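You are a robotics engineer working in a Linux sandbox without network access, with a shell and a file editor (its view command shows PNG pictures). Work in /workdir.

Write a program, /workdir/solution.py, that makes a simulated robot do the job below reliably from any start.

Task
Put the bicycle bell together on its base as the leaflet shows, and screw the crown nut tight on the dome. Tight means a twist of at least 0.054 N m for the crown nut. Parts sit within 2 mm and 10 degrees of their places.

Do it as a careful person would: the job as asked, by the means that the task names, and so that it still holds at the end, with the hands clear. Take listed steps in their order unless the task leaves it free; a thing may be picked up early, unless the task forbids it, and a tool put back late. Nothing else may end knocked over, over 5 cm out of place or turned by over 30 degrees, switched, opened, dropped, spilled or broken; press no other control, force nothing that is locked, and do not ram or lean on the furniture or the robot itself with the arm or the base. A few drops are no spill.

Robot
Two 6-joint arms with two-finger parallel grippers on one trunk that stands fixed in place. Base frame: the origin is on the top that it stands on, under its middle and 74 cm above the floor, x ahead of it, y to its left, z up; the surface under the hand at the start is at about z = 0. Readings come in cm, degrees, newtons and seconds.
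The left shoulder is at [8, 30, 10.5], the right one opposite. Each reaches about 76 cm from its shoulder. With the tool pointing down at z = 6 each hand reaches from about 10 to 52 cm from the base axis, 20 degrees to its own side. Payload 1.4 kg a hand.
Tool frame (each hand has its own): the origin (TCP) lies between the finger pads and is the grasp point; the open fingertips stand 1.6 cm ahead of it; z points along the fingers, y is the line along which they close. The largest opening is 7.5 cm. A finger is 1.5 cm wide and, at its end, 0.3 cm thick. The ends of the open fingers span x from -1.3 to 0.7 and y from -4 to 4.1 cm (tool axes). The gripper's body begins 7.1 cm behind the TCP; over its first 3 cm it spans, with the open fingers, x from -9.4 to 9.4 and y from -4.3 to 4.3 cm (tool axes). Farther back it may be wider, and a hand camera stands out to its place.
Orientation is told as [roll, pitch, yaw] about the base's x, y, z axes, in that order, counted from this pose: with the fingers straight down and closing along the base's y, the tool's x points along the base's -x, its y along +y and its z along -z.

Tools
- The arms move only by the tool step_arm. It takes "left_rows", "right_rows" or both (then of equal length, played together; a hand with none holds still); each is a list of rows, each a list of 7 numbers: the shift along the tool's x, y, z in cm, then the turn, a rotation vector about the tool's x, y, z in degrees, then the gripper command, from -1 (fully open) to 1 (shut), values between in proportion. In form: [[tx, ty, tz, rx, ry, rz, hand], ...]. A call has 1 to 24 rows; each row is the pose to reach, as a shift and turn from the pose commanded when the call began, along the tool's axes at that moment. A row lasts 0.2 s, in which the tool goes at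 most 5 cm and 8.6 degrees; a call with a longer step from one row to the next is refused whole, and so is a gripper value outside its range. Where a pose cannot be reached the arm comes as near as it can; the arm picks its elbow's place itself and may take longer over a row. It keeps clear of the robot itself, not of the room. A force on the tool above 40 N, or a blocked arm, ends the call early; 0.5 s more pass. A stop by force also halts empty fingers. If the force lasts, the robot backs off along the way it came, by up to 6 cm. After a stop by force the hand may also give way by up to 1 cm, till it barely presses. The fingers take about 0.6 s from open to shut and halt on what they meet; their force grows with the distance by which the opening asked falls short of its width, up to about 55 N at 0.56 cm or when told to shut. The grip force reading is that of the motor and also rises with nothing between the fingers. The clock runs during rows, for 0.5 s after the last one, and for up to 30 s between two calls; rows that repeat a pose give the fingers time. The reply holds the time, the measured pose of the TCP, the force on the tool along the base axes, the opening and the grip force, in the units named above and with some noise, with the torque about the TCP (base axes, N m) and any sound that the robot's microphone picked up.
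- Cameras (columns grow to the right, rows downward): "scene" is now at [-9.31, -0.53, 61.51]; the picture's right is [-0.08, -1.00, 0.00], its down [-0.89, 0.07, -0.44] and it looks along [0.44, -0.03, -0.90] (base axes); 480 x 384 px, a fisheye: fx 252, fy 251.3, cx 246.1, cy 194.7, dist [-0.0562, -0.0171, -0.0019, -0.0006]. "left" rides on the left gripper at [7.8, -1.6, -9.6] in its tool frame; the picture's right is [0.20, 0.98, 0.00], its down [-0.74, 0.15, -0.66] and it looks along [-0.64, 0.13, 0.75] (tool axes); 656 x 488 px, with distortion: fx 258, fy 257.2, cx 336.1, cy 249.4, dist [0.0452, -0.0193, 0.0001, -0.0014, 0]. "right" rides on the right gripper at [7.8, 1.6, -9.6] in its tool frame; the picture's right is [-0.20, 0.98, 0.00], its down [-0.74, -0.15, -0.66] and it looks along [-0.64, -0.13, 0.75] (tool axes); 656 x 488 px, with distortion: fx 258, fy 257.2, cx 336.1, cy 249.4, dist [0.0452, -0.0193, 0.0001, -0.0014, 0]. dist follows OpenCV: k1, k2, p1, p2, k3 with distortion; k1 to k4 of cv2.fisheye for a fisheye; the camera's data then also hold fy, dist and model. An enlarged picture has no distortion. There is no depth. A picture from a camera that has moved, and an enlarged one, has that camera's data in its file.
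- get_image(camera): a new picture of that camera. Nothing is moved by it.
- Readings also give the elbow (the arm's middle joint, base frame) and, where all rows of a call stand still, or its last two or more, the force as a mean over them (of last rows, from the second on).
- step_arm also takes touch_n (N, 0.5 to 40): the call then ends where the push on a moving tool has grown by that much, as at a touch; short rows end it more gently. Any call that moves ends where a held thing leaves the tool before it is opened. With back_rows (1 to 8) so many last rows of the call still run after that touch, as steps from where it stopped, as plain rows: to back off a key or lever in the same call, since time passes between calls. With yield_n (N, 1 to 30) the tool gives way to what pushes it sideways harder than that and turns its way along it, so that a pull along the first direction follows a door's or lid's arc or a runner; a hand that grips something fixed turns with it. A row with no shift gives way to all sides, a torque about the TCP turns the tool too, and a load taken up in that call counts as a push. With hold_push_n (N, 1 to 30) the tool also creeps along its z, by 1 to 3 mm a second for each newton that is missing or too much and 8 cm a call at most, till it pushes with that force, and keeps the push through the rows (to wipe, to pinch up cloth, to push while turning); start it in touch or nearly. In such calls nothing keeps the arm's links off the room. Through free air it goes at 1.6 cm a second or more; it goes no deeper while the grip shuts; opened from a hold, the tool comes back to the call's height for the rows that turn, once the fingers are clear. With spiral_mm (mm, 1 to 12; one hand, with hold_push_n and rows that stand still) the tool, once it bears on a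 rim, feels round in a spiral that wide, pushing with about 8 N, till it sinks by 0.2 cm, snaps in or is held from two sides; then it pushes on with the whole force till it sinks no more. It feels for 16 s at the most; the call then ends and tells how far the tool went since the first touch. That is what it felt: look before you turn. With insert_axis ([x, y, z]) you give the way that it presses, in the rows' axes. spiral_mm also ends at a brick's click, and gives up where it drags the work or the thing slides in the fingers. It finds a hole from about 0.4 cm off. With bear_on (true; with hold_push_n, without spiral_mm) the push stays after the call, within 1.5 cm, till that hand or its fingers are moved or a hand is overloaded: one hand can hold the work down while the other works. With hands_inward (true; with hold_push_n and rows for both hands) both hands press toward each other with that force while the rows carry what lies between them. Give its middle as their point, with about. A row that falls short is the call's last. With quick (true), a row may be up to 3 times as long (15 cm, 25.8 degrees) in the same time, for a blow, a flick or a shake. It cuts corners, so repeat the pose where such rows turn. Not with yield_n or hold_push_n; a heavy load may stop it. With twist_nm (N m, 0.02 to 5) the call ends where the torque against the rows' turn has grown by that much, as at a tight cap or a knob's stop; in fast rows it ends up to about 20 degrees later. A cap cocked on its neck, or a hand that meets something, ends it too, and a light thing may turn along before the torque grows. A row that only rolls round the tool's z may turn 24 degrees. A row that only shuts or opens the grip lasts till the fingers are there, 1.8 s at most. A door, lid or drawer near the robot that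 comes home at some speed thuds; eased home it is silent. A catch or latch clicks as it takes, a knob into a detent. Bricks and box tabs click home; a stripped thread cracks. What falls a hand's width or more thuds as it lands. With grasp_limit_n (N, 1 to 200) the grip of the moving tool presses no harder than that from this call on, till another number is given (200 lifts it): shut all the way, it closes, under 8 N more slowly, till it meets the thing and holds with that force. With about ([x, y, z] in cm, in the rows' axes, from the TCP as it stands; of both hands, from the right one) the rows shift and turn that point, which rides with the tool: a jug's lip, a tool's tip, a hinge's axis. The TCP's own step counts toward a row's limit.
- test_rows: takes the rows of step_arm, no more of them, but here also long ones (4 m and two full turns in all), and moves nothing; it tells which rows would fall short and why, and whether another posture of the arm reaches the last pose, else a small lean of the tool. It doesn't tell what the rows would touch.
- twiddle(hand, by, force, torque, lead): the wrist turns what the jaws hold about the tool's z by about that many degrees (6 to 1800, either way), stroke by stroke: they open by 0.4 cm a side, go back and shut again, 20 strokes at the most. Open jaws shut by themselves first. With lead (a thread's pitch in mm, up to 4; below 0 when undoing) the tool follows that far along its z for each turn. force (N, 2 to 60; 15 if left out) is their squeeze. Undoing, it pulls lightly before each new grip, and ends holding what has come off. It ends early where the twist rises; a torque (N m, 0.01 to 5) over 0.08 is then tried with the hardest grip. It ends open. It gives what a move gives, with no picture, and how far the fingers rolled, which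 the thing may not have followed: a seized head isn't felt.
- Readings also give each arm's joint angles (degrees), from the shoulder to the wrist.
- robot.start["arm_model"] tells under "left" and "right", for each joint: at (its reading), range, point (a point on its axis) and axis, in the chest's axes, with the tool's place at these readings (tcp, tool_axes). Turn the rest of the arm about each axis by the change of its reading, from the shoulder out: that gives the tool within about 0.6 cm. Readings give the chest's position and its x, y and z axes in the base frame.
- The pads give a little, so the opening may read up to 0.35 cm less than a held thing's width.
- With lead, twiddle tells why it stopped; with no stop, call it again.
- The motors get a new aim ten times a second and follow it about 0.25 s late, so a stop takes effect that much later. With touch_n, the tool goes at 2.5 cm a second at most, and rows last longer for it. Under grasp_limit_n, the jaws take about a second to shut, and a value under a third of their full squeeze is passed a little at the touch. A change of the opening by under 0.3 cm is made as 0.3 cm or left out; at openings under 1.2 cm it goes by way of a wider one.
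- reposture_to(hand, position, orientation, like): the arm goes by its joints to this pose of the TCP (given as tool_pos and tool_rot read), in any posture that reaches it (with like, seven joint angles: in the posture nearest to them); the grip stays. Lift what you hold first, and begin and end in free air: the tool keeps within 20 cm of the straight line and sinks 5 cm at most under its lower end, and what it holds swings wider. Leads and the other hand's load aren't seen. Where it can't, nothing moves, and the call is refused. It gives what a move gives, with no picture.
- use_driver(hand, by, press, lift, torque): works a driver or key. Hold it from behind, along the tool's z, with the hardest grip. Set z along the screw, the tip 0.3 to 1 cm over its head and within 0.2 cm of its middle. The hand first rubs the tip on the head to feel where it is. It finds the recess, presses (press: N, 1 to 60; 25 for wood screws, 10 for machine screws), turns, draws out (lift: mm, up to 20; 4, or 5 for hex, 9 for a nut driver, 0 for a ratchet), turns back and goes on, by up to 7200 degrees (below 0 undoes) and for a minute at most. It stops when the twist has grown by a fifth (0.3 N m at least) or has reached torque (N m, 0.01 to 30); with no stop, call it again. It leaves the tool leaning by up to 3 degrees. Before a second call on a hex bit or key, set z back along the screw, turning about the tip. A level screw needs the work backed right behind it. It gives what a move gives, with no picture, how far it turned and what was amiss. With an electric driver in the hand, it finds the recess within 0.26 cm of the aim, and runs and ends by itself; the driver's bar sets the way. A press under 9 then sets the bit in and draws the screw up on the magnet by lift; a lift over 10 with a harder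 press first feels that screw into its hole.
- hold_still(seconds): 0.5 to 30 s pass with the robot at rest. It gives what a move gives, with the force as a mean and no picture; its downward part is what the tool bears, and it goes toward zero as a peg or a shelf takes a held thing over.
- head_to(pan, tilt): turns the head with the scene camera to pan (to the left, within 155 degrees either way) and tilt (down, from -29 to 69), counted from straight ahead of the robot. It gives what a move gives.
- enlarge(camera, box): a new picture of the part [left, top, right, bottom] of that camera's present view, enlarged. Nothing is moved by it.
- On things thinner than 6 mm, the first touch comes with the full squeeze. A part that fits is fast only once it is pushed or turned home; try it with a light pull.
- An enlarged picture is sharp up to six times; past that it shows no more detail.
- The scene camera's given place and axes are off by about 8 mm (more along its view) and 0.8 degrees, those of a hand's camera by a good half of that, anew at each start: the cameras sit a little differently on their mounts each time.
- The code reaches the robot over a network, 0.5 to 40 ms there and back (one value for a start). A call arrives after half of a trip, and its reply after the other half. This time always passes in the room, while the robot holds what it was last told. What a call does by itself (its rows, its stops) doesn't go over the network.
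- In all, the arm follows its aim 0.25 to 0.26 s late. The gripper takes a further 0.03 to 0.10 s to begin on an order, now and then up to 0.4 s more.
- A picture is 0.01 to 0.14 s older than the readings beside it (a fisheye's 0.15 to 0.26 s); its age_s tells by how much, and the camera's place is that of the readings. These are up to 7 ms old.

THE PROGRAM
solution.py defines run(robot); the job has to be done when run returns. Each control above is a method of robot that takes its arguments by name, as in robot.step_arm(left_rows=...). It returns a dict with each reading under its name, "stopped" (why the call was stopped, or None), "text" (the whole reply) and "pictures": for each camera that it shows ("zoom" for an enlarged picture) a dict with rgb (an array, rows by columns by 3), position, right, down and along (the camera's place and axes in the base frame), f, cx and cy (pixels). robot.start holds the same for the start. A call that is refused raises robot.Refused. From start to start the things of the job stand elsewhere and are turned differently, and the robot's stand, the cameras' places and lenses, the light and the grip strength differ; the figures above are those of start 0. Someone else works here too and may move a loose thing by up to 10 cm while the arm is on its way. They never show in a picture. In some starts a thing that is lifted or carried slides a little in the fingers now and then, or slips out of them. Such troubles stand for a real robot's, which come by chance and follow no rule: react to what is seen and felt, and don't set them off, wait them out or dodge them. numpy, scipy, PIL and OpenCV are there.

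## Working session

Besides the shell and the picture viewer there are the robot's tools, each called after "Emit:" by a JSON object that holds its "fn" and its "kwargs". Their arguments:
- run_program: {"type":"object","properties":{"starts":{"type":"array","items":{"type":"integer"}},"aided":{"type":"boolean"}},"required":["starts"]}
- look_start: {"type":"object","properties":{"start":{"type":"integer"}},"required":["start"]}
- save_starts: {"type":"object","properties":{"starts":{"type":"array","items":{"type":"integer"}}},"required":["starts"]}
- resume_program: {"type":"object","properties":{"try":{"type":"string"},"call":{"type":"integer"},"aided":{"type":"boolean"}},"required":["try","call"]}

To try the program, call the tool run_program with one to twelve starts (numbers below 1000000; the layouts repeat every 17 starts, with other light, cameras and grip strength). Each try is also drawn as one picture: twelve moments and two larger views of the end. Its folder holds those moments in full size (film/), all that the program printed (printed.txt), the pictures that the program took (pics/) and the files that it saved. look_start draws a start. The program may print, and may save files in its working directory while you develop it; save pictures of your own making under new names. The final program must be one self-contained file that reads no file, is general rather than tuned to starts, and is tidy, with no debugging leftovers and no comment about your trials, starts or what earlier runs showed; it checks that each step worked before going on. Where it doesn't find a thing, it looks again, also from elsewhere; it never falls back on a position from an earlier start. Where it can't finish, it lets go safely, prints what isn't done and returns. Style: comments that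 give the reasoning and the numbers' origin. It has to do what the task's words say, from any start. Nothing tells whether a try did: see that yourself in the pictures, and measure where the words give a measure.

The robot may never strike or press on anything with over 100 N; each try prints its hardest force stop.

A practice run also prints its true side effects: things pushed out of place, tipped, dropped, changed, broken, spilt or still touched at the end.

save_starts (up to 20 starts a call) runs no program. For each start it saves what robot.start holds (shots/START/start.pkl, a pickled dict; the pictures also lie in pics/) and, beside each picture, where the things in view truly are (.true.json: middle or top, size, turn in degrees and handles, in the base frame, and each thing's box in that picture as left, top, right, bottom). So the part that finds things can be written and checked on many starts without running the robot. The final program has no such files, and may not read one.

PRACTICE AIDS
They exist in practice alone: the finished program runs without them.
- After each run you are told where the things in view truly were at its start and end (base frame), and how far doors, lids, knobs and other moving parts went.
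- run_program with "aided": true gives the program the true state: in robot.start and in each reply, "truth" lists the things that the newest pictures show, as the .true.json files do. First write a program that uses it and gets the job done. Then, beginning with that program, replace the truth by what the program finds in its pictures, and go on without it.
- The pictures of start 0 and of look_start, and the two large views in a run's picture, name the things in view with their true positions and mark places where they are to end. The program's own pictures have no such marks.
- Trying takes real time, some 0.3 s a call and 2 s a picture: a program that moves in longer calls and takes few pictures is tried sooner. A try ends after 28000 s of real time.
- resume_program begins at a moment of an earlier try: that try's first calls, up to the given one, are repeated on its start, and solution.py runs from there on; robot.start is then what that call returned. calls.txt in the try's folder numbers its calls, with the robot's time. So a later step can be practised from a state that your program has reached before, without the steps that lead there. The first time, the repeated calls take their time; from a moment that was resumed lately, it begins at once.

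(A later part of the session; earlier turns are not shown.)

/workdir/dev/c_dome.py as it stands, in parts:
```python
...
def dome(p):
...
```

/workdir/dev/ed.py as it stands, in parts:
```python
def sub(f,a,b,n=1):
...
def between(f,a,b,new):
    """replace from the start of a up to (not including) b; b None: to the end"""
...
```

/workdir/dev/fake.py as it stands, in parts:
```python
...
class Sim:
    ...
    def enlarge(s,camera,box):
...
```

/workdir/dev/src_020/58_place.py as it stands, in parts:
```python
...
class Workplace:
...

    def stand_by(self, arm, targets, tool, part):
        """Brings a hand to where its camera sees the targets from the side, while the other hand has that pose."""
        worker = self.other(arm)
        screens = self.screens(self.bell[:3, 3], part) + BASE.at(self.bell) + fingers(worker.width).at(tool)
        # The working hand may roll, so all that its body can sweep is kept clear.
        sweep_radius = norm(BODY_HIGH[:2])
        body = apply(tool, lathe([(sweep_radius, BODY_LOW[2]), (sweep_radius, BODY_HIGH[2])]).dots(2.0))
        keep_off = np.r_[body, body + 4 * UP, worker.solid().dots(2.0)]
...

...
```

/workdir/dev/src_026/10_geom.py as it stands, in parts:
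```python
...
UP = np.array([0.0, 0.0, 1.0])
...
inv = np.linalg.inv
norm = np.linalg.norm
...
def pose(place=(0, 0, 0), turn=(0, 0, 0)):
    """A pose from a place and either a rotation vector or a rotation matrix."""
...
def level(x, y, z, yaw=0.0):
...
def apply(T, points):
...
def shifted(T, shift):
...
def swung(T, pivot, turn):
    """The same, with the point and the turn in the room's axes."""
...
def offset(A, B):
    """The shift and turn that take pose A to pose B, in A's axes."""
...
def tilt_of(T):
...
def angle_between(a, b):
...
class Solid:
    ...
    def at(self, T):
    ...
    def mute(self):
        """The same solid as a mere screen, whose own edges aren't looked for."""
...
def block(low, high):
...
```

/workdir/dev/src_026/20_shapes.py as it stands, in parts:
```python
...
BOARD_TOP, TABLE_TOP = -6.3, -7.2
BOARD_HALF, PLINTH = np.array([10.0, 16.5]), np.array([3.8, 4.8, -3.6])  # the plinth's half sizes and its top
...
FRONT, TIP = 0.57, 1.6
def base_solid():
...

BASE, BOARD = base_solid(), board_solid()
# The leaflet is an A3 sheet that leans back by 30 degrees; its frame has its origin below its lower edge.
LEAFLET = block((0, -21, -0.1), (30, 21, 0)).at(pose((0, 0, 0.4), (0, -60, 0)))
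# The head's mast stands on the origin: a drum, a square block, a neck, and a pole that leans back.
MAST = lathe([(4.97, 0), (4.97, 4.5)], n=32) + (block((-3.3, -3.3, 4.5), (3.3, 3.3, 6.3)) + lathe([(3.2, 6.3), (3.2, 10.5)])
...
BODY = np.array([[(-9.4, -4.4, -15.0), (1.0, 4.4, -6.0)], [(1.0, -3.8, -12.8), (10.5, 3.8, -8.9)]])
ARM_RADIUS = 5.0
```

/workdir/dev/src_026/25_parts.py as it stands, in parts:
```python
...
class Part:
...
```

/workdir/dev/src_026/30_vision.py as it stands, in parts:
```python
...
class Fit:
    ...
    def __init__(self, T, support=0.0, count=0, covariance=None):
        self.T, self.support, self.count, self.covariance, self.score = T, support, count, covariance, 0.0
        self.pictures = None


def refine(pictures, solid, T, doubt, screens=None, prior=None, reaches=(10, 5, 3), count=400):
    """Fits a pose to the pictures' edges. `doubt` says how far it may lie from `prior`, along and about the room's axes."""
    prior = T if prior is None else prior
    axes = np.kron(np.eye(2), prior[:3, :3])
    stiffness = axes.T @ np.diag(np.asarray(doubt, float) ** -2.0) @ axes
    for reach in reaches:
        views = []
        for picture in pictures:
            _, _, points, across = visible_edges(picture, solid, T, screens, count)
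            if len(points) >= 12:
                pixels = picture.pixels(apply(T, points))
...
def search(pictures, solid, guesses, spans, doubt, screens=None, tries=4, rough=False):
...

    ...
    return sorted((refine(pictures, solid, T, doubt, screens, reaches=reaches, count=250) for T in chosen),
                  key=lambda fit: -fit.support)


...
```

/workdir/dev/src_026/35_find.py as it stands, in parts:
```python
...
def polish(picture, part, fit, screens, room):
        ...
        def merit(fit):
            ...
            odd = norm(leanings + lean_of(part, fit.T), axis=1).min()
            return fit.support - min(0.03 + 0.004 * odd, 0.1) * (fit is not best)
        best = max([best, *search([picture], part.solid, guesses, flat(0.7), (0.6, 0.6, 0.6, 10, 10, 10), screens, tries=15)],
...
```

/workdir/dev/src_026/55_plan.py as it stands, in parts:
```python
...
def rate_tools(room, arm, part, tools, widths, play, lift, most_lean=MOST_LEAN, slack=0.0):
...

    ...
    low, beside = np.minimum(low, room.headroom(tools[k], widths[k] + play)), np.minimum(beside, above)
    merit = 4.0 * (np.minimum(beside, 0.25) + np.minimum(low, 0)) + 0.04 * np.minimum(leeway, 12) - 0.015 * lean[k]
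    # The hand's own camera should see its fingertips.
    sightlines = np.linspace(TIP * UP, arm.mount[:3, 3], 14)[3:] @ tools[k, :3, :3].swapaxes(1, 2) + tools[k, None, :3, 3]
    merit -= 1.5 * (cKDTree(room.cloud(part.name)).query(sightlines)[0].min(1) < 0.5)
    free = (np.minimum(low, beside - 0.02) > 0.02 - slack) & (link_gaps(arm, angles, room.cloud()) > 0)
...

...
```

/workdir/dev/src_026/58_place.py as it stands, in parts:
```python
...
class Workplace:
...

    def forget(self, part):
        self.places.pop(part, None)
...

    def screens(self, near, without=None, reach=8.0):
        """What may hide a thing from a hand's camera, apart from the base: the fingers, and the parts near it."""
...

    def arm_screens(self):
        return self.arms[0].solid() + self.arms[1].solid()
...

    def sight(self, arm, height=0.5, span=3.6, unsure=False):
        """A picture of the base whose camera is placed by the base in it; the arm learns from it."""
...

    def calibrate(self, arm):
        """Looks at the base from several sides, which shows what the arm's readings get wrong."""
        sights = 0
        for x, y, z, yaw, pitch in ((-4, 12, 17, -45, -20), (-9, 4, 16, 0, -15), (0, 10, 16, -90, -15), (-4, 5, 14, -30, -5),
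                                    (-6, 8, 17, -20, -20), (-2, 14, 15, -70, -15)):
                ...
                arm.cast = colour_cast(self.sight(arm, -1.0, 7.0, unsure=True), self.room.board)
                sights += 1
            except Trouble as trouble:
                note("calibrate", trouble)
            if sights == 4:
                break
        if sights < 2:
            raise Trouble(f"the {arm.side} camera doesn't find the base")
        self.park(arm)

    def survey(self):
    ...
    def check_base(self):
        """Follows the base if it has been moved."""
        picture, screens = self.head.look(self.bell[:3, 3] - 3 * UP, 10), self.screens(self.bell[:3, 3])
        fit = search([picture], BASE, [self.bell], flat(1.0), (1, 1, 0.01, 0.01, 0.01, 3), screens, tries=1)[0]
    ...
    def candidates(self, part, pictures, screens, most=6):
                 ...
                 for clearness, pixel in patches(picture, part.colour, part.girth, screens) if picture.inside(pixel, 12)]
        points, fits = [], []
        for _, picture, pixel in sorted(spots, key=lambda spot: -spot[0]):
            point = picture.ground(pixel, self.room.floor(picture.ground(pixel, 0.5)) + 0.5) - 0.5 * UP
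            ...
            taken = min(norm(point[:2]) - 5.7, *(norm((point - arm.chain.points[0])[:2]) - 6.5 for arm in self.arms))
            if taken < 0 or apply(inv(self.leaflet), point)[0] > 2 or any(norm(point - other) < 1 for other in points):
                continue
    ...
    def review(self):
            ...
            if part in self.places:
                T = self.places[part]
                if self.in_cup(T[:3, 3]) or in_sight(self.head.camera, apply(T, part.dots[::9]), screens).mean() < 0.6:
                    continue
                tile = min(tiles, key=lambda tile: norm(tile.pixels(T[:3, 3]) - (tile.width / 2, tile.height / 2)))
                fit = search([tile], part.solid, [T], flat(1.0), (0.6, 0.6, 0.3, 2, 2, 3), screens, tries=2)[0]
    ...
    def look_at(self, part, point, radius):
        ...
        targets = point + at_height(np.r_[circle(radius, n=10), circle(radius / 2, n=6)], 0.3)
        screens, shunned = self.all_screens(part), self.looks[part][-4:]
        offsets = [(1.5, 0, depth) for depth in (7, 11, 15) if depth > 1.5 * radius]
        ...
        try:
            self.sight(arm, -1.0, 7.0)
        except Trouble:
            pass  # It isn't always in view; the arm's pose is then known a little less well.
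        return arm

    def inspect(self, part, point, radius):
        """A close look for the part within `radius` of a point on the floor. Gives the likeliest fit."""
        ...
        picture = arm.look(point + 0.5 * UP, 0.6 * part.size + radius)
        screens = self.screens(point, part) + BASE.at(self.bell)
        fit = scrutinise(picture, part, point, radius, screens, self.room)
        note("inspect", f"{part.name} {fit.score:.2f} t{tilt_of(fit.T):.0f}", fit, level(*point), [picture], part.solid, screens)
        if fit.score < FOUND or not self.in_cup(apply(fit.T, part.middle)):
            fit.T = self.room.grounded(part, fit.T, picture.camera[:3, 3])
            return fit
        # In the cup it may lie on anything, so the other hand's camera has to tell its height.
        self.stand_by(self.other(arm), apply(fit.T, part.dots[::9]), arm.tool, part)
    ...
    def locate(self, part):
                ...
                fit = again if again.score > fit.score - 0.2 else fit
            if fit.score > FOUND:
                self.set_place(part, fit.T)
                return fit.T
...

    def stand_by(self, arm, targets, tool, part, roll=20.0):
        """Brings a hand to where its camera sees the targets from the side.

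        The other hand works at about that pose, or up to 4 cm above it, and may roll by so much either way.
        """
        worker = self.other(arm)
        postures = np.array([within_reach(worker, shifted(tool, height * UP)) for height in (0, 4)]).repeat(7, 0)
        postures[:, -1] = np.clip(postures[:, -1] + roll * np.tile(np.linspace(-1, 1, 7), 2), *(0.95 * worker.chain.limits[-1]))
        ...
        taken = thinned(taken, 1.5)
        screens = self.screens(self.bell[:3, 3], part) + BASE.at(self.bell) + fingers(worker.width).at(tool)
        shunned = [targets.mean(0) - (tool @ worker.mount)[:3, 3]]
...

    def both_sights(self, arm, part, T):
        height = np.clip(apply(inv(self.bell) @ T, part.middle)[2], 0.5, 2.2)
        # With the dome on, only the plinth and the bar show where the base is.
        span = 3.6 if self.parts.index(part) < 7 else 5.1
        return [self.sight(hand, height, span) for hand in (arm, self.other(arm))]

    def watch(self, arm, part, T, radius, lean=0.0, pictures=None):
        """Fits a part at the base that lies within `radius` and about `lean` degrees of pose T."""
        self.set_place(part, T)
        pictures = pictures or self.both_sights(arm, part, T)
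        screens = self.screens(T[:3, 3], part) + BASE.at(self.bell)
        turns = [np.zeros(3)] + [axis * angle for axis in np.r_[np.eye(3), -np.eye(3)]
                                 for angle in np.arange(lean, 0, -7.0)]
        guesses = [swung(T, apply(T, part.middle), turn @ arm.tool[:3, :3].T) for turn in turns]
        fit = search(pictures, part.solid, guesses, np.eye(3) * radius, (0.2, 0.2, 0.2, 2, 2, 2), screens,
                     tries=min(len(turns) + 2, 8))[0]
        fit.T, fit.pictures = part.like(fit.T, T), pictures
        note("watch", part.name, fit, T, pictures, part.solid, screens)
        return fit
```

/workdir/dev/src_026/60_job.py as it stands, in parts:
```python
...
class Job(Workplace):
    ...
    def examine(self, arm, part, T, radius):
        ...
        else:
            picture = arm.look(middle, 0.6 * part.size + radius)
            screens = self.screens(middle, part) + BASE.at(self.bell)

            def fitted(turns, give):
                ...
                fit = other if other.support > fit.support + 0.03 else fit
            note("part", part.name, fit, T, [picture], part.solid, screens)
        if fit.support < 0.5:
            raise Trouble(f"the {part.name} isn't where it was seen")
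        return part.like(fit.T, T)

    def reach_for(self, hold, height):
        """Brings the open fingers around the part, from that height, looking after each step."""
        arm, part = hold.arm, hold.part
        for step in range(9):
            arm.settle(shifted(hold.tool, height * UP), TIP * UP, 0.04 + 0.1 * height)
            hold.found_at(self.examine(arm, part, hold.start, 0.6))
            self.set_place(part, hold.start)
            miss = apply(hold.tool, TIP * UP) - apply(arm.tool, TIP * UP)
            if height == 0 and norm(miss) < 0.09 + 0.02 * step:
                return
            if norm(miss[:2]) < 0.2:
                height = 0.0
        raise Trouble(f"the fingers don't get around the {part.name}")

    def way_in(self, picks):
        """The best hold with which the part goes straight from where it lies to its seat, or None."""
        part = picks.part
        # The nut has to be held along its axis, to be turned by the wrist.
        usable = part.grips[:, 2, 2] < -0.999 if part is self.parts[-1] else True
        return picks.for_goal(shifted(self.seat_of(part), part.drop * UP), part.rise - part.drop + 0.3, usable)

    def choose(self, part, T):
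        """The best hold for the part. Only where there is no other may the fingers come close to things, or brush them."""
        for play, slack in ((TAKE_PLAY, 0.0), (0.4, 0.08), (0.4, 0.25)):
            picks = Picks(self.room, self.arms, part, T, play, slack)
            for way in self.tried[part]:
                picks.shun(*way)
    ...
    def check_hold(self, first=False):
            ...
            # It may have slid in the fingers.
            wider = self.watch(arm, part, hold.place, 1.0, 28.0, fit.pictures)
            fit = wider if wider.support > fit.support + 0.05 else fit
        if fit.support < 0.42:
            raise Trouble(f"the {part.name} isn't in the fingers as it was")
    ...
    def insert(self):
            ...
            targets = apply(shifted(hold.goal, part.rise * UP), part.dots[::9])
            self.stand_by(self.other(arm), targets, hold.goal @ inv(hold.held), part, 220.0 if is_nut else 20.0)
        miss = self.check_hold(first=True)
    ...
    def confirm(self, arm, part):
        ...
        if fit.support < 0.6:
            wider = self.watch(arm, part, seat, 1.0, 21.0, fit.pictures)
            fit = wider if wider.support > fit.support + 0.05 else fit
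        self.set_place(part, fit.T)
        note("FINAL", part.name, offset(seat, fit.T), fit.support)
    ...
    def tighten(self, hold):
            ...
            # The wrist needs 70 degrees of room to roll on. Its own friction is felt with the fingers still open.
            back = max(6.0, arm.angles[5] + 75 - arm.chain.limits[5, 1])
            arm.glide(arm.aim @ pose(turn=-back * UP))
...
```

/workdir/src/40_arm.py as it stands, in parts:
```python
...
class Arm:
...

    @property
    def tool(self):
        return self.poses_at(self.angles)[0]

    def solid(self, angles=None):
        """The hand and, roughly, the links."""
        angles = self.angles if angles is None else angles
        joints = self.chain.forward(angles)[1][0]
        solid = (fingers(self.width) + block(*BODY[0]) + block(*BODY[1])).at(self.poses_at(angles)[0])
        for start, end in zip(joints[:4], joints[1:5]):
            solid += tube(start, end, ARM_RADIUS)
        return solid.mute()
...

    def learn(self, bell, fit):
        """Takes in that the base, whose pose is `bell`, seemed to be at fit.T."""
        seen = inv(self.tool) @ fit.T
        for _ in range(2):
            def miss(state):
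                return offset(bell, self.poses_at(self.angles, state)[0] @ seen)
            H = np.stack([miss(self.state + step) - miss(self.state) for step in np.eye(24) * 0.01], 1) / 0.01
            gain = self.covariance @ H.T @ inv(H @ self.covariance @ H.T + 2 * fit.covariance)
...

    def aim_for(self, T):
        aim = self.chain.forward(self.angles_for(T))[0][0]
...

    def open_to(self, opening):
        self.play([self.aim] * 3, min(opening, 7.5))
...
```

```bash
cd /workdir; python3 - <<'E'
exec(open('/workdir/dev/ed.py').read())
# ---- shapes
sub('20_shapes.py','''BASE, BOARD = base_solid(), board_solid()
''','''BASE, BOARD = base_solid(), board_solid()
# As a screen the board counts 0.1 cm smaller, so that it doesn't hide the edges of what touches it.
SLAB = block((*(0.1 - BOARD_HALF), TABLE_TOP), (*(BOARD_HALF - 0.1), BOARD_TOP - 0.1))
''')
# ---- vision
sub('30_vision.py','''        self.pictures = None


def refine(''','''        self.pictures = None

    @property
    def merit(self):
        """The support, less for few edges: those of a solid that is mostly hidden are easily borne out by chance."""
        return self.support * self.count / (self.count + 30.0)

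    def unless(self, other):
        """This fit, unless the other one, which had more freedom, is clearly better."""
        return other if other.merit > self.merit + 0.045 else self


def refine(''')
sub('30_vision.py','''                  key=lambda fit: -fit.support)''','''                  key=lambda fit: -fit.merit)''')
sub('35_find.py','''            return fit.support - min(0.03''','''            return fit.merit - min(0.03''')
# ---- arm
sub('40_arm.py','''    def learn(self, bell, fit):
        """Takes in that the base, whose pose is `bell`, seemed to be at fit.T."""
        seen = inv(self.tool) @ fit.T
        for _ in range(2):
            def miss(state):
                return offset(bell, self.poses_at(self.angles, state)[0] @ seen)
''','''    def learn(self, T, fit):
        """Takes in that a thing whose pose is T seemed to be at fit.T."""
        seen = inv(self.tool) @ fit.T
        for _ in range(2):
            def miss(state):
                return offset(T, self.poses_at(self.angles, state)[0] @ seen)
''')
sub('40_arm.py','''    def aim_for(self, T):''','''    def wide_view(self):
        data = self.robot.enlarge(camera=self.side, box=[0, 0, *self.lens["rgb"].shape[1::-1]])["pictures"]["zoom"]
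        return Picture(data, self.tool @ self.mount, self.cast)

    def aim_for(self, T):''')
sub('40_arm.py','''    def open_to(self, opening):''','''    @property
    def pressing(self):
        """Whether something holds the hand above its aim; friction alone does so by up to 0.17 cm."""
        return self.reading[2, 3] - self.aim[2, 3] > 0.22

    def ease(self):
        """Takes the load off fingertips that bear on something. Else one of them sticks, and shutting moves the hand."""
        if self.pressing:
            self.glide(shifted(self.reading, 0.14 * UP))

    def open_to(self, opening):''')
# ---- plan
sub('55_plan.py','''    merit = 4.0 * (np.minimum(beside, 0.25) + np.minimum(low, 0)) + 0.04 * np.minimum(leeway, 12) - 0.015 * lean[k]
''','''    merit = 4.0 * (np.minimum(beside, 0.25) + np.minimum(low, 0)) + 0.04 * np.minimum(leeway, 12) - 0.015 * lean[k]
    # The wrist should have room left to roll either way.
    merit -= 0.01 * np.maximum(np.abs(angles[:, -1] - arm.chain.limits[-1].mean()) - 70, 0)
''')
# ---- place
between('58_place.py','    def screens(self, near, without=None, reach=8.0):','    def arm_screens(self):','''    def kin(self, part):
        """The parts still to go in that are of this one's colour, and so may be mistaken for it; itself among them."""
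        return [other for other in self.parts if other.colour is part.colour and other not in self.fitted or other is part]

    def loose_screens(self, near, without, reach=8.0):
        """The fingers, and the parts near a place, but for those named."""
        solid = fingers(self.arms[0].width).at(self.arms[0].tool) + fingers(self.arms[1].width).at(self.arms[1].tool)
        for part, T in self.places.items():
            if part not in without and norm(T[:3, 3] - near) < reach:
                solid += part.solid.at(T)
        return solid

    def screens(self, near, *without):
        """What may hide a part at that place from a hand's camera."""
        solid = self.loose_screens(near, without) + BASE.at(self.bell)
        return solid if self.room.floor(near) else solid + SLAB.at(self.room.board)

    def all_screens(self, *without):
        solid = self.loose_screens(self.bell[:3, 3], without, np.inf) + BASE.at(self.bell)
        return solid if self.leaflet is None else solid + LEAFLET.at(self.leaflet)

    def landmark(self, broad):
        """What the cameras go by, in the base's frame: the base and, if `broad`, also the board, the lever and the dome."""
        solid = BASE + BOARD.at(inv(self.bell) @ self.room.board) if broad else BASE
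        for part in self.fitted:
            shape = part.solid.at(inv(self.bell) @ self.places[part])
            solid += shape if broad and part in (self.parts[0], self.parts[-2]) else shape.mute()
        return solid

''')
between('58_place.py','    def sight(self, arm, height=0.5, span=3.6, unsure=False):','    def calibrate(self, arm):','''    def sight(self, arm, height=0.5, span=3.6, unsure=False, broad=False):
        """A picture of the base whose camera is placed by the base in it; the arm learns from it."""
        picture = arm.look(apply(self.bell, height * UP), span)
        landmark, screens, fit = self.landmark(False), self.loose_screens(self.bell[:3, 3], self.fitted), Fit(self.bell)
        if broad:
            # The dome leaves too few of the base's edges to search by, so the arm has to be near the truth already.
            self.orient(arm)
            picture.camera, landmark = arm.tool @ arm.mount, self.landmark(True)
            fit = refine([picture], landmark, self.bell, (0.2, 0.2, 0.2, 0.4, 0.4, 0.4), screens, reaches=(12, 6, 3))
        elif not unsure:
            fit = search([picture], landmark, [self.bell], flat(0.5), (0.3, 0.3, 0.3, 0.5, 0.5, 0.5), screens, tries=1)[0]
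        if fit.support < 0.65:
            # Readings may be 6 degrees off at first, which makes 4 cm; once learnt, the joints' play leaves 1.5 cm.
            guesses = [self.bell @ level(0, 0, z, yaw) for yaw in ((0, -5, 5) if unsure else (0,)) for z in (0, -1, 1)]
            wider = search([picture], landmark, guesses, flat(4.0 if unsure else 1.5), (2, 2, 2, 6, 6, 6), screens)[0]
            fit = fit.unless(refine([picture], landmark, wider.T, (2, 2, 2, 6, 6, 6), screens, reaches=(5, 3)))
        note("base", arm.side, fit, self.bell, [picture], landmark, screens, arm)
        if fit.support < 0.58:
            raise Trouble(f"the {arm.side} camera doesn't find the base where it was")
        arm.learn(self.bell, fit)
        picture.camera = self.bell @ inv(fit.T) @ picture.camera
        return picture

    def orient(self, arm):
        """Lets the arm learn from whatever its camera sees of board and base, wherever it is."""
        picture, T = arm.wide_view(), pose(apply(arm.tool, TIP * UP))
        landmark = (self.landmark(True).at(self.bell) + LEAFLET.at(self.leaflet).mute()).at(inv(T))
        screens = self.loose_screens(T[:3, 3], self.fitted, np.inf) + PALM.at(arm.tool) + self.other(arm).solid()
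        fit = refine([picture], landmark, T, (0.3, 0.3, 0.3, 0.6, 0.6, 0.6), screens, reaches=(10, 5, 3), count=300)
        miss = offset(T, fit.T)
        note("orient", arm.side, fit, T)
        # The arm is seldom off by half as much as this; a fit that is has taken one edge for another.
        if fit.support > 0.7 and fit.count > 80 and norm(miss[:3]) < 0.6 and norm(miss[3:]) < 1.4:
            # The board's edges are a little rounded, which limits what they can tell.
            fit.covariance += np.diag(np.square([0.02, 0.02, 0.02, 0.06, 0.06, 0.06]))
            arm.learn(T, fit)

''')
sub('20_shapes.py','''ARM_RADIUS = 5.0''','''PALM = block((-9.4, -4.4, -12.0), BODY[0, 1])  # as much of the body as its own camera sees
ARM_RADIUS = 5.0''')
sub('58_place.py','''        sights = 0
        for x, y, z''','''        views = []
        for x, y, z''')
sub('58_place.py','''                sights += 1
            except Trouble as trouble:
                note("calibrate", trouble)
            if sights == 4:
                break
        if sights < 2:
            raise Trouble(f"the {arm.side} camera doesn't find the base")
        self.park(arm)
''','''                views.append(arm.wide_view())
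            except Trouble:
                continue
            if len(views) == 4:
                break
        if len(views) < 2:
            raise Trouble(f"the {arm.side} camera doesn't find the base")
        # The hand's camera tells more finely than the head's where the board lies.
        screens = self.all_screens() + fingers(arm.width).at(arm.tool)
        self.room.board = refine(views, BOARD, self.room.board, (0.1, 0.1, 0.001, 0.001, 0.001, 0.3), screens, reaches=(5, 3)).T
        self.park(arm)
''')
sub('58_place.py','''self.head.look(self.bell[:3, 3] - 3 * UP, 10), self.screens(self.bell[:3, 3])''','''self.head.look(self.bell[:3, 3] - 3 * UP, 10), self.loose_screens(self.bell[:3, 3], ())''')
sub('58_place.py','''        points, fits = [], []
        for _, picture, pixel''','''        points = [self.places[other][:3, 3] for other in self.kin(part) if other in self.places and other is not part]
        fits = []
        for _, picture, pixel''')
sub('58_place.py','''            if taken < 0 or apply(inv(self.leaflet), point)[0] > 2 or any(norm(point - other) < 1 for other in points):''','''            if taken < 0 or apply(inv(self.leaflet), point)[0] > 2 or any(norm((point - other)[:2]) < 1.2 for other in points):''')
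sub('58_place.py','''        screens, shunned = self.all_screens(part), self.looks[part][-4:]''','''        screens, shunned = self.all_screens(*self.kin(part)) + SLAB.at(self.room.board), self.looks[part][-4:]''')
sub('58_place.py','''        try:
            self.sight(arm, -1.0, 7.0)
        except Trouble:
            pass  # It isn't always in view; the arm's pose is then known a little less well.
        return arm
''','''        self.orient(arm)
        return arm
''')
sub('58_place.py','''        screens = self.screens(point, part) + BASE.at(self.bell)
        fit = scrutinise(picture, part, point, radius, screens, self.room)
        note("inspect", f"{part.name} {fit.score:.2f} t{tilt_of(fit.T):.0f}", fit, level(*point), [picture], part.solid, screens)
        if fit.score < FOUND or not self.in_cup(apply(fit.T, part.middle)):
            fit.T = self.room.grounded(part, fit.T, picture.camera[:3, 3])
            return fit
''','''        screens, eye = self.screens(point, *self.kin(part)), picture.camera[:3, 3]
        fit = scrutinise(picture, part, point, radius, screens, self.room)
        note("inspect", f"{part.name} {fit.score:.2f} t{tilt_of(fit.T):.0f}", fit, level(*point), [picture], part.solid, screens)
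        # A ring's edges fit the nut's knurling fairly well, so the other kind of part has its say.
        for rival in [other for other in self.kin(part) if other.size != part.size][-1:]:
            claim = scrutinise(picture, rival, point, radius, screens, self.room)
            note("rival", f"{rival.name} {claim.score:.2f} t{tilt_of(claim.T):.0f}", claim, level(*point))
            same = angle_between(apply(claim.T, rival.middle) - eye, apply(fit.T, part.middle) - eye) < 3.5
            if claim.score > max(fit.score, FOUND):
                self.claim(rival, self.room.grounded(rival, claim.T, eye))
                fit.score *= not same
        if fit.score < FOUND or not self.in_cup(apply(fit.T, part.middle)):
            fit.T = self.room.grounded(part, fit.T, eye)
            return fit
''')
sub('58_place.py','''    def forget(self, part):''','''    def claim(self, part, T):
        """Notes a part that has been seen from close by; another that was taken to be there is somewhere else."""
        for other in self.kin(part):
            if other in self.places and norm((self.places[other] - T)[:2, 3]) < 1.2:
                self.forget(other)
        self.set_place(part, T)

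    def forget(self, part):''')
sub('58_place.py','''            T = self.places[part]
            yield under(T)
            self.forget(part)
        for arm''','''            yield under(self.places[part])
            self.forget(part)
        # It may have been taken for another of its colour.
        yield from [under(self.places[other]) for other in self.kin(part) if other in self.places]
        for arm''')
sub('58_place.py','''            if fit.score > FOUND:
                self.set_place(part, fit.T)''','''            if fit.score > FOUND:
                self.claim(part, fit.T)''')
sub('58_place.py','''        screens = self.screens(self.bell[:3, 3], part) + BASE.at(self.bell) + fingers(worker.width).at(tool)''','''        screens = self.screens(self.bell[:3, 3], part) + fingers(worker.width).at(tool)''')
sub('58_place.py','''    def stand_by(self, arm, targets, tool, part, roll=20.0):
        """Brings a hand to where its camera sees the targets from the side.

        The other hand works at about that pose, or up to 4 cm above it, and may roll by so much either way.
        """
        worker = self.other(arm)
''','''    def stand_by(self, arm, targets, tool, part):
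        """Brings a hand to where its camera sees the targets from the side.

        The other hand works at about that pose, or up to 4 cm above it, and rolls as far as the part asks.
        """
        worker, roll = self.other(arm), 220.0 if part is self.parts[-1] else 50.0 if part.round else 20.0
''')
between('58_place.py','    def both_sights(self, arm, part, T):',None,'''    def both_sights(self, arm, part, T):
        height = np.clip(apply(inv(self.bell) @ T, part.middle)[2], 0.5, 2.2)
        broad = part in self.parts[-2:]  # The dome hides the cup.
        return [self.sight(hand, height, 5.1 if broad else 3.6, broad=broad) for hand in (arm, self.other(arm))]

    def watch(self, arm, part, T, radius, lean=0.0, pictures=None):
        """Fits a part at the base that lies within `radius` and about `lean` degrees of pose T."""
        self.set_place(part, T)
        pictures = pictures or self.both_sights(arm, part, T)
        screens = self.screens(T[:3, 3], part)
        turns = [np.zeros(3)] + [axis * angle for axis in np.r_[np.eye(3), -np.eye(3)]
                                 for angle in np.arange(lean, 0, -max(7.0, lean / 8))]
        guesses = [swung(T, apply(T, part.middle), turn @ arm.tool[:3, :3].T) for turn in turns]
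        give = 2.0 + lean / 30
        fit = search(pictures, part.solid, guesses, np.eye(3) * radius, (0.2, 0.2, 0.2, give, give, give), screens,
                     tries=min(len(turns) + 2, 8))[0]
        fit.T, fit.pictures = part.like(fit.T, T), pictures
        note("watch", part.name, fit, T, pictures, part.solid, screens)
        return fit
''')
# ---- job
sub('60_job.py','''            picture = arm.look(middle, 0.6 * part.size + radius)
            screens = self.screens(middle, part) + BASE.at(self.bell)
''','''            self.orient(arm)
            picture, screens = arm.look(middle, 0.6 * part.size + radius), self.screens(middle, part)
''')
sub('60_job.py','''            note("part", part.name, fit, T, [picture], part.solid, screens)
''','''            note("part", part.name, fit, T, [picture], part.solid, screens)
            # The part's size in the picture tells its distance to about 1 mm, and so does what it rests on.
            slide = (self.room.grounded(part, fit.T, picture.camera[:3, 3]) - fit.T)[:3, 3]
            note("   slide", slide)
            fit.T = shifted(fit.T, slide / 2 * (norm(slide) < 0.5))
''')
between('60_job.py','    def reach_for(self, hold, height):','    def way_in(self, picks):','''    def reach_for(self, hold, height):
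        """Brings the open fingers around the part, from that height, looking after each step."""
        arm, part = hold.arm, hold.part
        # Fingertips that have to go down to the floor are first lined up clear of it, and then feel for it.
        above = 0.15 * (self.room.headroom(hold.tool[None], hold.width + hold.play)[0] < 0.1)
        for step in range(7):
            arm.settle(shifted(hold.tool, (height + above) * UP), TIP * UP, 0.04 + 0.1 * height)
            blocked = arm.pressing
            arm.ease()
            hold.found_at(self.examine(arm, part, hold.start, 0.6))
            self.set_place(part, hold.start)
            miss = apply(hold.tool, TIP * UP) + above * UP - apply(arm.tool, TIP * UP)
            note("   miss", miss, blocked, above)
            if blocked and miss[2] < -0.25:
                break
            if height == 0 and norm(miss * (1, 1, not (blocked or above))) < 0.09 + 0.02 * step:
                if above:
                    arm.nudge((min(miss[2], 0) - 0.55) * UP, pace=0.3)
                    note("   touch", apply(arm.tool, TIP * UP) - apply(hold.tool, TIP * UP), arm.reading[:3, 3] - arm.aim[:3, 3], arm.force)
                    arm.ease()
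                return
            if norm(miss[:2]) < 0.2:
                height = 0.0
        raise Trouble(f"the fingers don't get around the {part.name}")

''')
sub('60_job.py','''            wider = self.watch(arm, part, hold.place, 1.0, 28.0, fit.pictures)
            fit = wider if wider.support > fit.support + 0.05 else fit
        if fit.support < 0.42:''','''            fit = fit.unless(self.watch(arm, part, hold.place, 1.0, 28.0, fit.pictures))
        if first and fit.support < 0.62:
            # Or it has rolled over as the fingers shut.
            fit = fit.unless(self.watch(arm, part, hold.place, 0.6, 120.0, fit.pictures))
        if fit.support < 0.42:''')
sub('60_job.py','''            wider = self.watch(arm, part, seat, 1.0, 21.0, fit.pictures)
            fit = wider if wider.support > fit.support + 0.05 else fit
''','''            fit = fit.unless(self.watch(arm, part, seat, 1.0, 21.0, fit.pictures))
''')
sub('60_job.py',''', part, 220.0 if is_nut else 20.0)''',''', part)''')
sub('60_job.py','''            back = max(6.0, arm.angles[5] + 75 - arm.chain.limits[5, 1])''','''            back = max(6.0, arm.chain.limits[-1, 0] + 75 - arm.angles[-1])''')
E
grep -n "self.screens(\|all_screens(" src/*.py | cut -c1-170
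```

```text
src/58_place.py:85:    def all_screens(self, *without):
src/58_place.py:281:        screens = self.all_screens() + fingers(arm.width).at(arm.tool)
src/58_place.py:361:            screens, least = self.all_screens(part) + arms, 0.3
src/58_place.py:380:        screens, shunned = self.all_screens(*self.kin(part)) + SLAB.at(self.room.board), self.looks[part][-4:]
src/58_place.py:397:        screens, eye = self.screens(point, *self.kin(part)), picture.camera[:3, 3]
src/58_place.py:430:        screens = self.all_screens(part) + self.arm_screens()
src/58_place.py:444:            fits = self.candidates(part, [arm.look(point, 11)], self.all_screens(part))
src/58_place.py:472:        screens = self.screens(self.bell[:3, 3], part) + fingers(worker.width).at(tool)
src/58_place.py:502:        screens = self.screens(T[:3, 3], part)
src/60_job.py:50:            picture, screens = arm.look(middle, 0.6 * part.size + radius), self.screens(middle, part)
```

```bash
cd /workdir; ls; ls dev src; wc -l src/*.py; cat dev/build.sh; cat dev/x3.py
```

```text
__pycache__
dev
fk
fk_0.txt
fk_10.txt
fk_11.txt
fk_13.txt
fk_14.txt
fk_16.txt
fk_4.txt
fk_8.txt
mont.py
pics
runs
shots
solution.py
src
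start0
v.png
dev:
a4.py
a7.pkl
a7.py
a7b.py
a7c.py
a7d.py
all020.pkl
base2.pkl
baseT.pkl
build.sh
c_base.py
c_base2.py
c_dome.py
c_finger.py
c_finger2.py
c_more.py
c_parts.py
c_pegs.py
calib.py
calib2.py
e1.py
e2.py
e3.py
e4.py
e5.py
ed.py
env.py
f1.py
f2.py
f3.py
f4.py
f5.py
fake.py
far.pkl
finger.pkl
finger2.pkl
g1.py
g2.py
g3.py
g4.py
g5.py
g6.py
h1.py
h2.py
h3.py
h4.py
h5.py
h6.py
h7.py
h8.py
i1.py
i2.py
i3.py
i4.py
kin.py
lc.sh
lg.sh
lib0.py
old_vision.py
s1.py
s2.py
s3.py
s4.py
sc_b.pkl
sol013.py
springref.pkl
springs.pkl
src_013
src_020
src_026
src_before_job
t1.py
t1b.py
t2.py
t3.py
tools.py
trail.py
trail2.py
x0.py
x1.py
x2.py
x3.py
x4.py
x5.py
x6.py
x7.py

src:
10_geom.py
20_shapes.py
25_parts.py
30_vision.py
35_find.py
40_arm.py
50_room.py
55_plan.py
58_place.py
60_job.py
   229 src/10_geom.py
   126 src/20_shapes.py
    91 src/25_parts.py
   280 src/30_vision.py
   138 src/35_find.py
   274 src/40_arm.py
   140 src/50_room.py
   201 src/55_plan.py
   511 src/58_place.py
   460 src/60_job.py
  2450 total
#!/bin/bash
# dev/build.sh extra... : solution.py = src + extras
cd /workdir; cat src/*.py > solution.py; for f in "$@"; do echo >> solution.py; cat dev/$f.py >> solution.py; done; python3 -m py_compile solution.py && wc -l solution.py
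import pickle,time
np.set_printoptions(precision=2,suppress=True,linewidth=200)
LOGF=open('log.txt','w'); NN=[0]; SIGHTS=open('sights.pkl','wb'); TRAIL=[]
def log(*a): print(*a,file=LOGF,flush=True)
def bgr(pic,gamma=.7): return np.clip((pic.rgb/255)**gamma*255,0,255).astype(np.uint8)[:,:,::-1].copy()
def rpy_of(T): return Rotation.from_matrix(T[:3,:3]@FINGERS_DOWN).as_euler('xyz',degrees=True).round(0)
_read=Arm.read
def _read2(self,reply):
    _read(self,reply); TRAIL.append((self.side,self.angles.copy(),reply.get('time_s',0)))
    if 'sound' in reply['text']: log('SOUND',[l for l in reply['text'].split('\n') if 'sound' in l])
Arm.read=_read2
def note(*w):
    if len(w)>2 and isinstance(w[2],Fit):
        f=w[2]; NN[0]+=1; log(f'#{NN[0]} t{TRAIL[-1][2]:.0f} c{time.process_time():.0f}',w[0],w[1],f'sup {f.support:.2f} n {f.count}',offset(w[3],f.T))
        if len(w)>7:
            a=w[7]; pickle.dump((a.side,a.angles,a.tool,f.T,w[3],f.covariance,f.support,TRAIL[:]),SIGHTS); SIGHTS.flush(); del TRAIL[:-1]
        if len(w)>4 and (w[0]!='base' or f.support<.6) and not (w[0]=='watch' and f.support>.7 and NN[0]%4):
            for k,pic in enumerate(w[4]):
                im=bgr(pic); P=visible_edges(pic,w[5],f.T,w[6],250)[2]
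                for u in np.round(pic.pixels(apply(f.T,P))).astype(int): im[u[1],u[0]]=(0,255,0)
                cv2.imwrite(f'n{NN[0]:03d}_{k}.jpg',im,[1,90])
            pickle.dump(([(p.camera,p.f,p.centre,p.cast) for p in w[4]],w[1],f.T,w[3]),open(f'n{NN[0]:03d}.pkl','wb'))
    elif w[0]=='PLAN':
        h=w[2]; log('PLAN',w[1],h.arm.side,f'm{h.merit:.2f} sl{w[3]} pl{h.play:.1f}',h.start[:3,3],f't{tilt_of(h.start):.0f}',rpy_of(h.start@inv(h.held)),'TURN' if h.goal is None else rpy_of(h.goal@inv(h.held)),apply(inv(h.held),(0.06,0,TIP)))
    elif w[0]=='stopped': log('stopped',[l for l in w[1].split('\n') if not l.startswith(('left_','right_','chest','head'))])
    elif w[0]=='oracle':
        if 'fall short' in w[1]: log('oracle',w[1].replace('\n','; ')[:400])
    elif w[0]=='lag':
        if norm(w[1][:3])>.4 or norm(w[1][3:])>1.5: log(*w)
    elif w[0]=='ribs': pass
    else: log(*w)
def truth(robot,name): return ([t for t in robot.start['truth'] if t['name']==name]+[None])[0]
```

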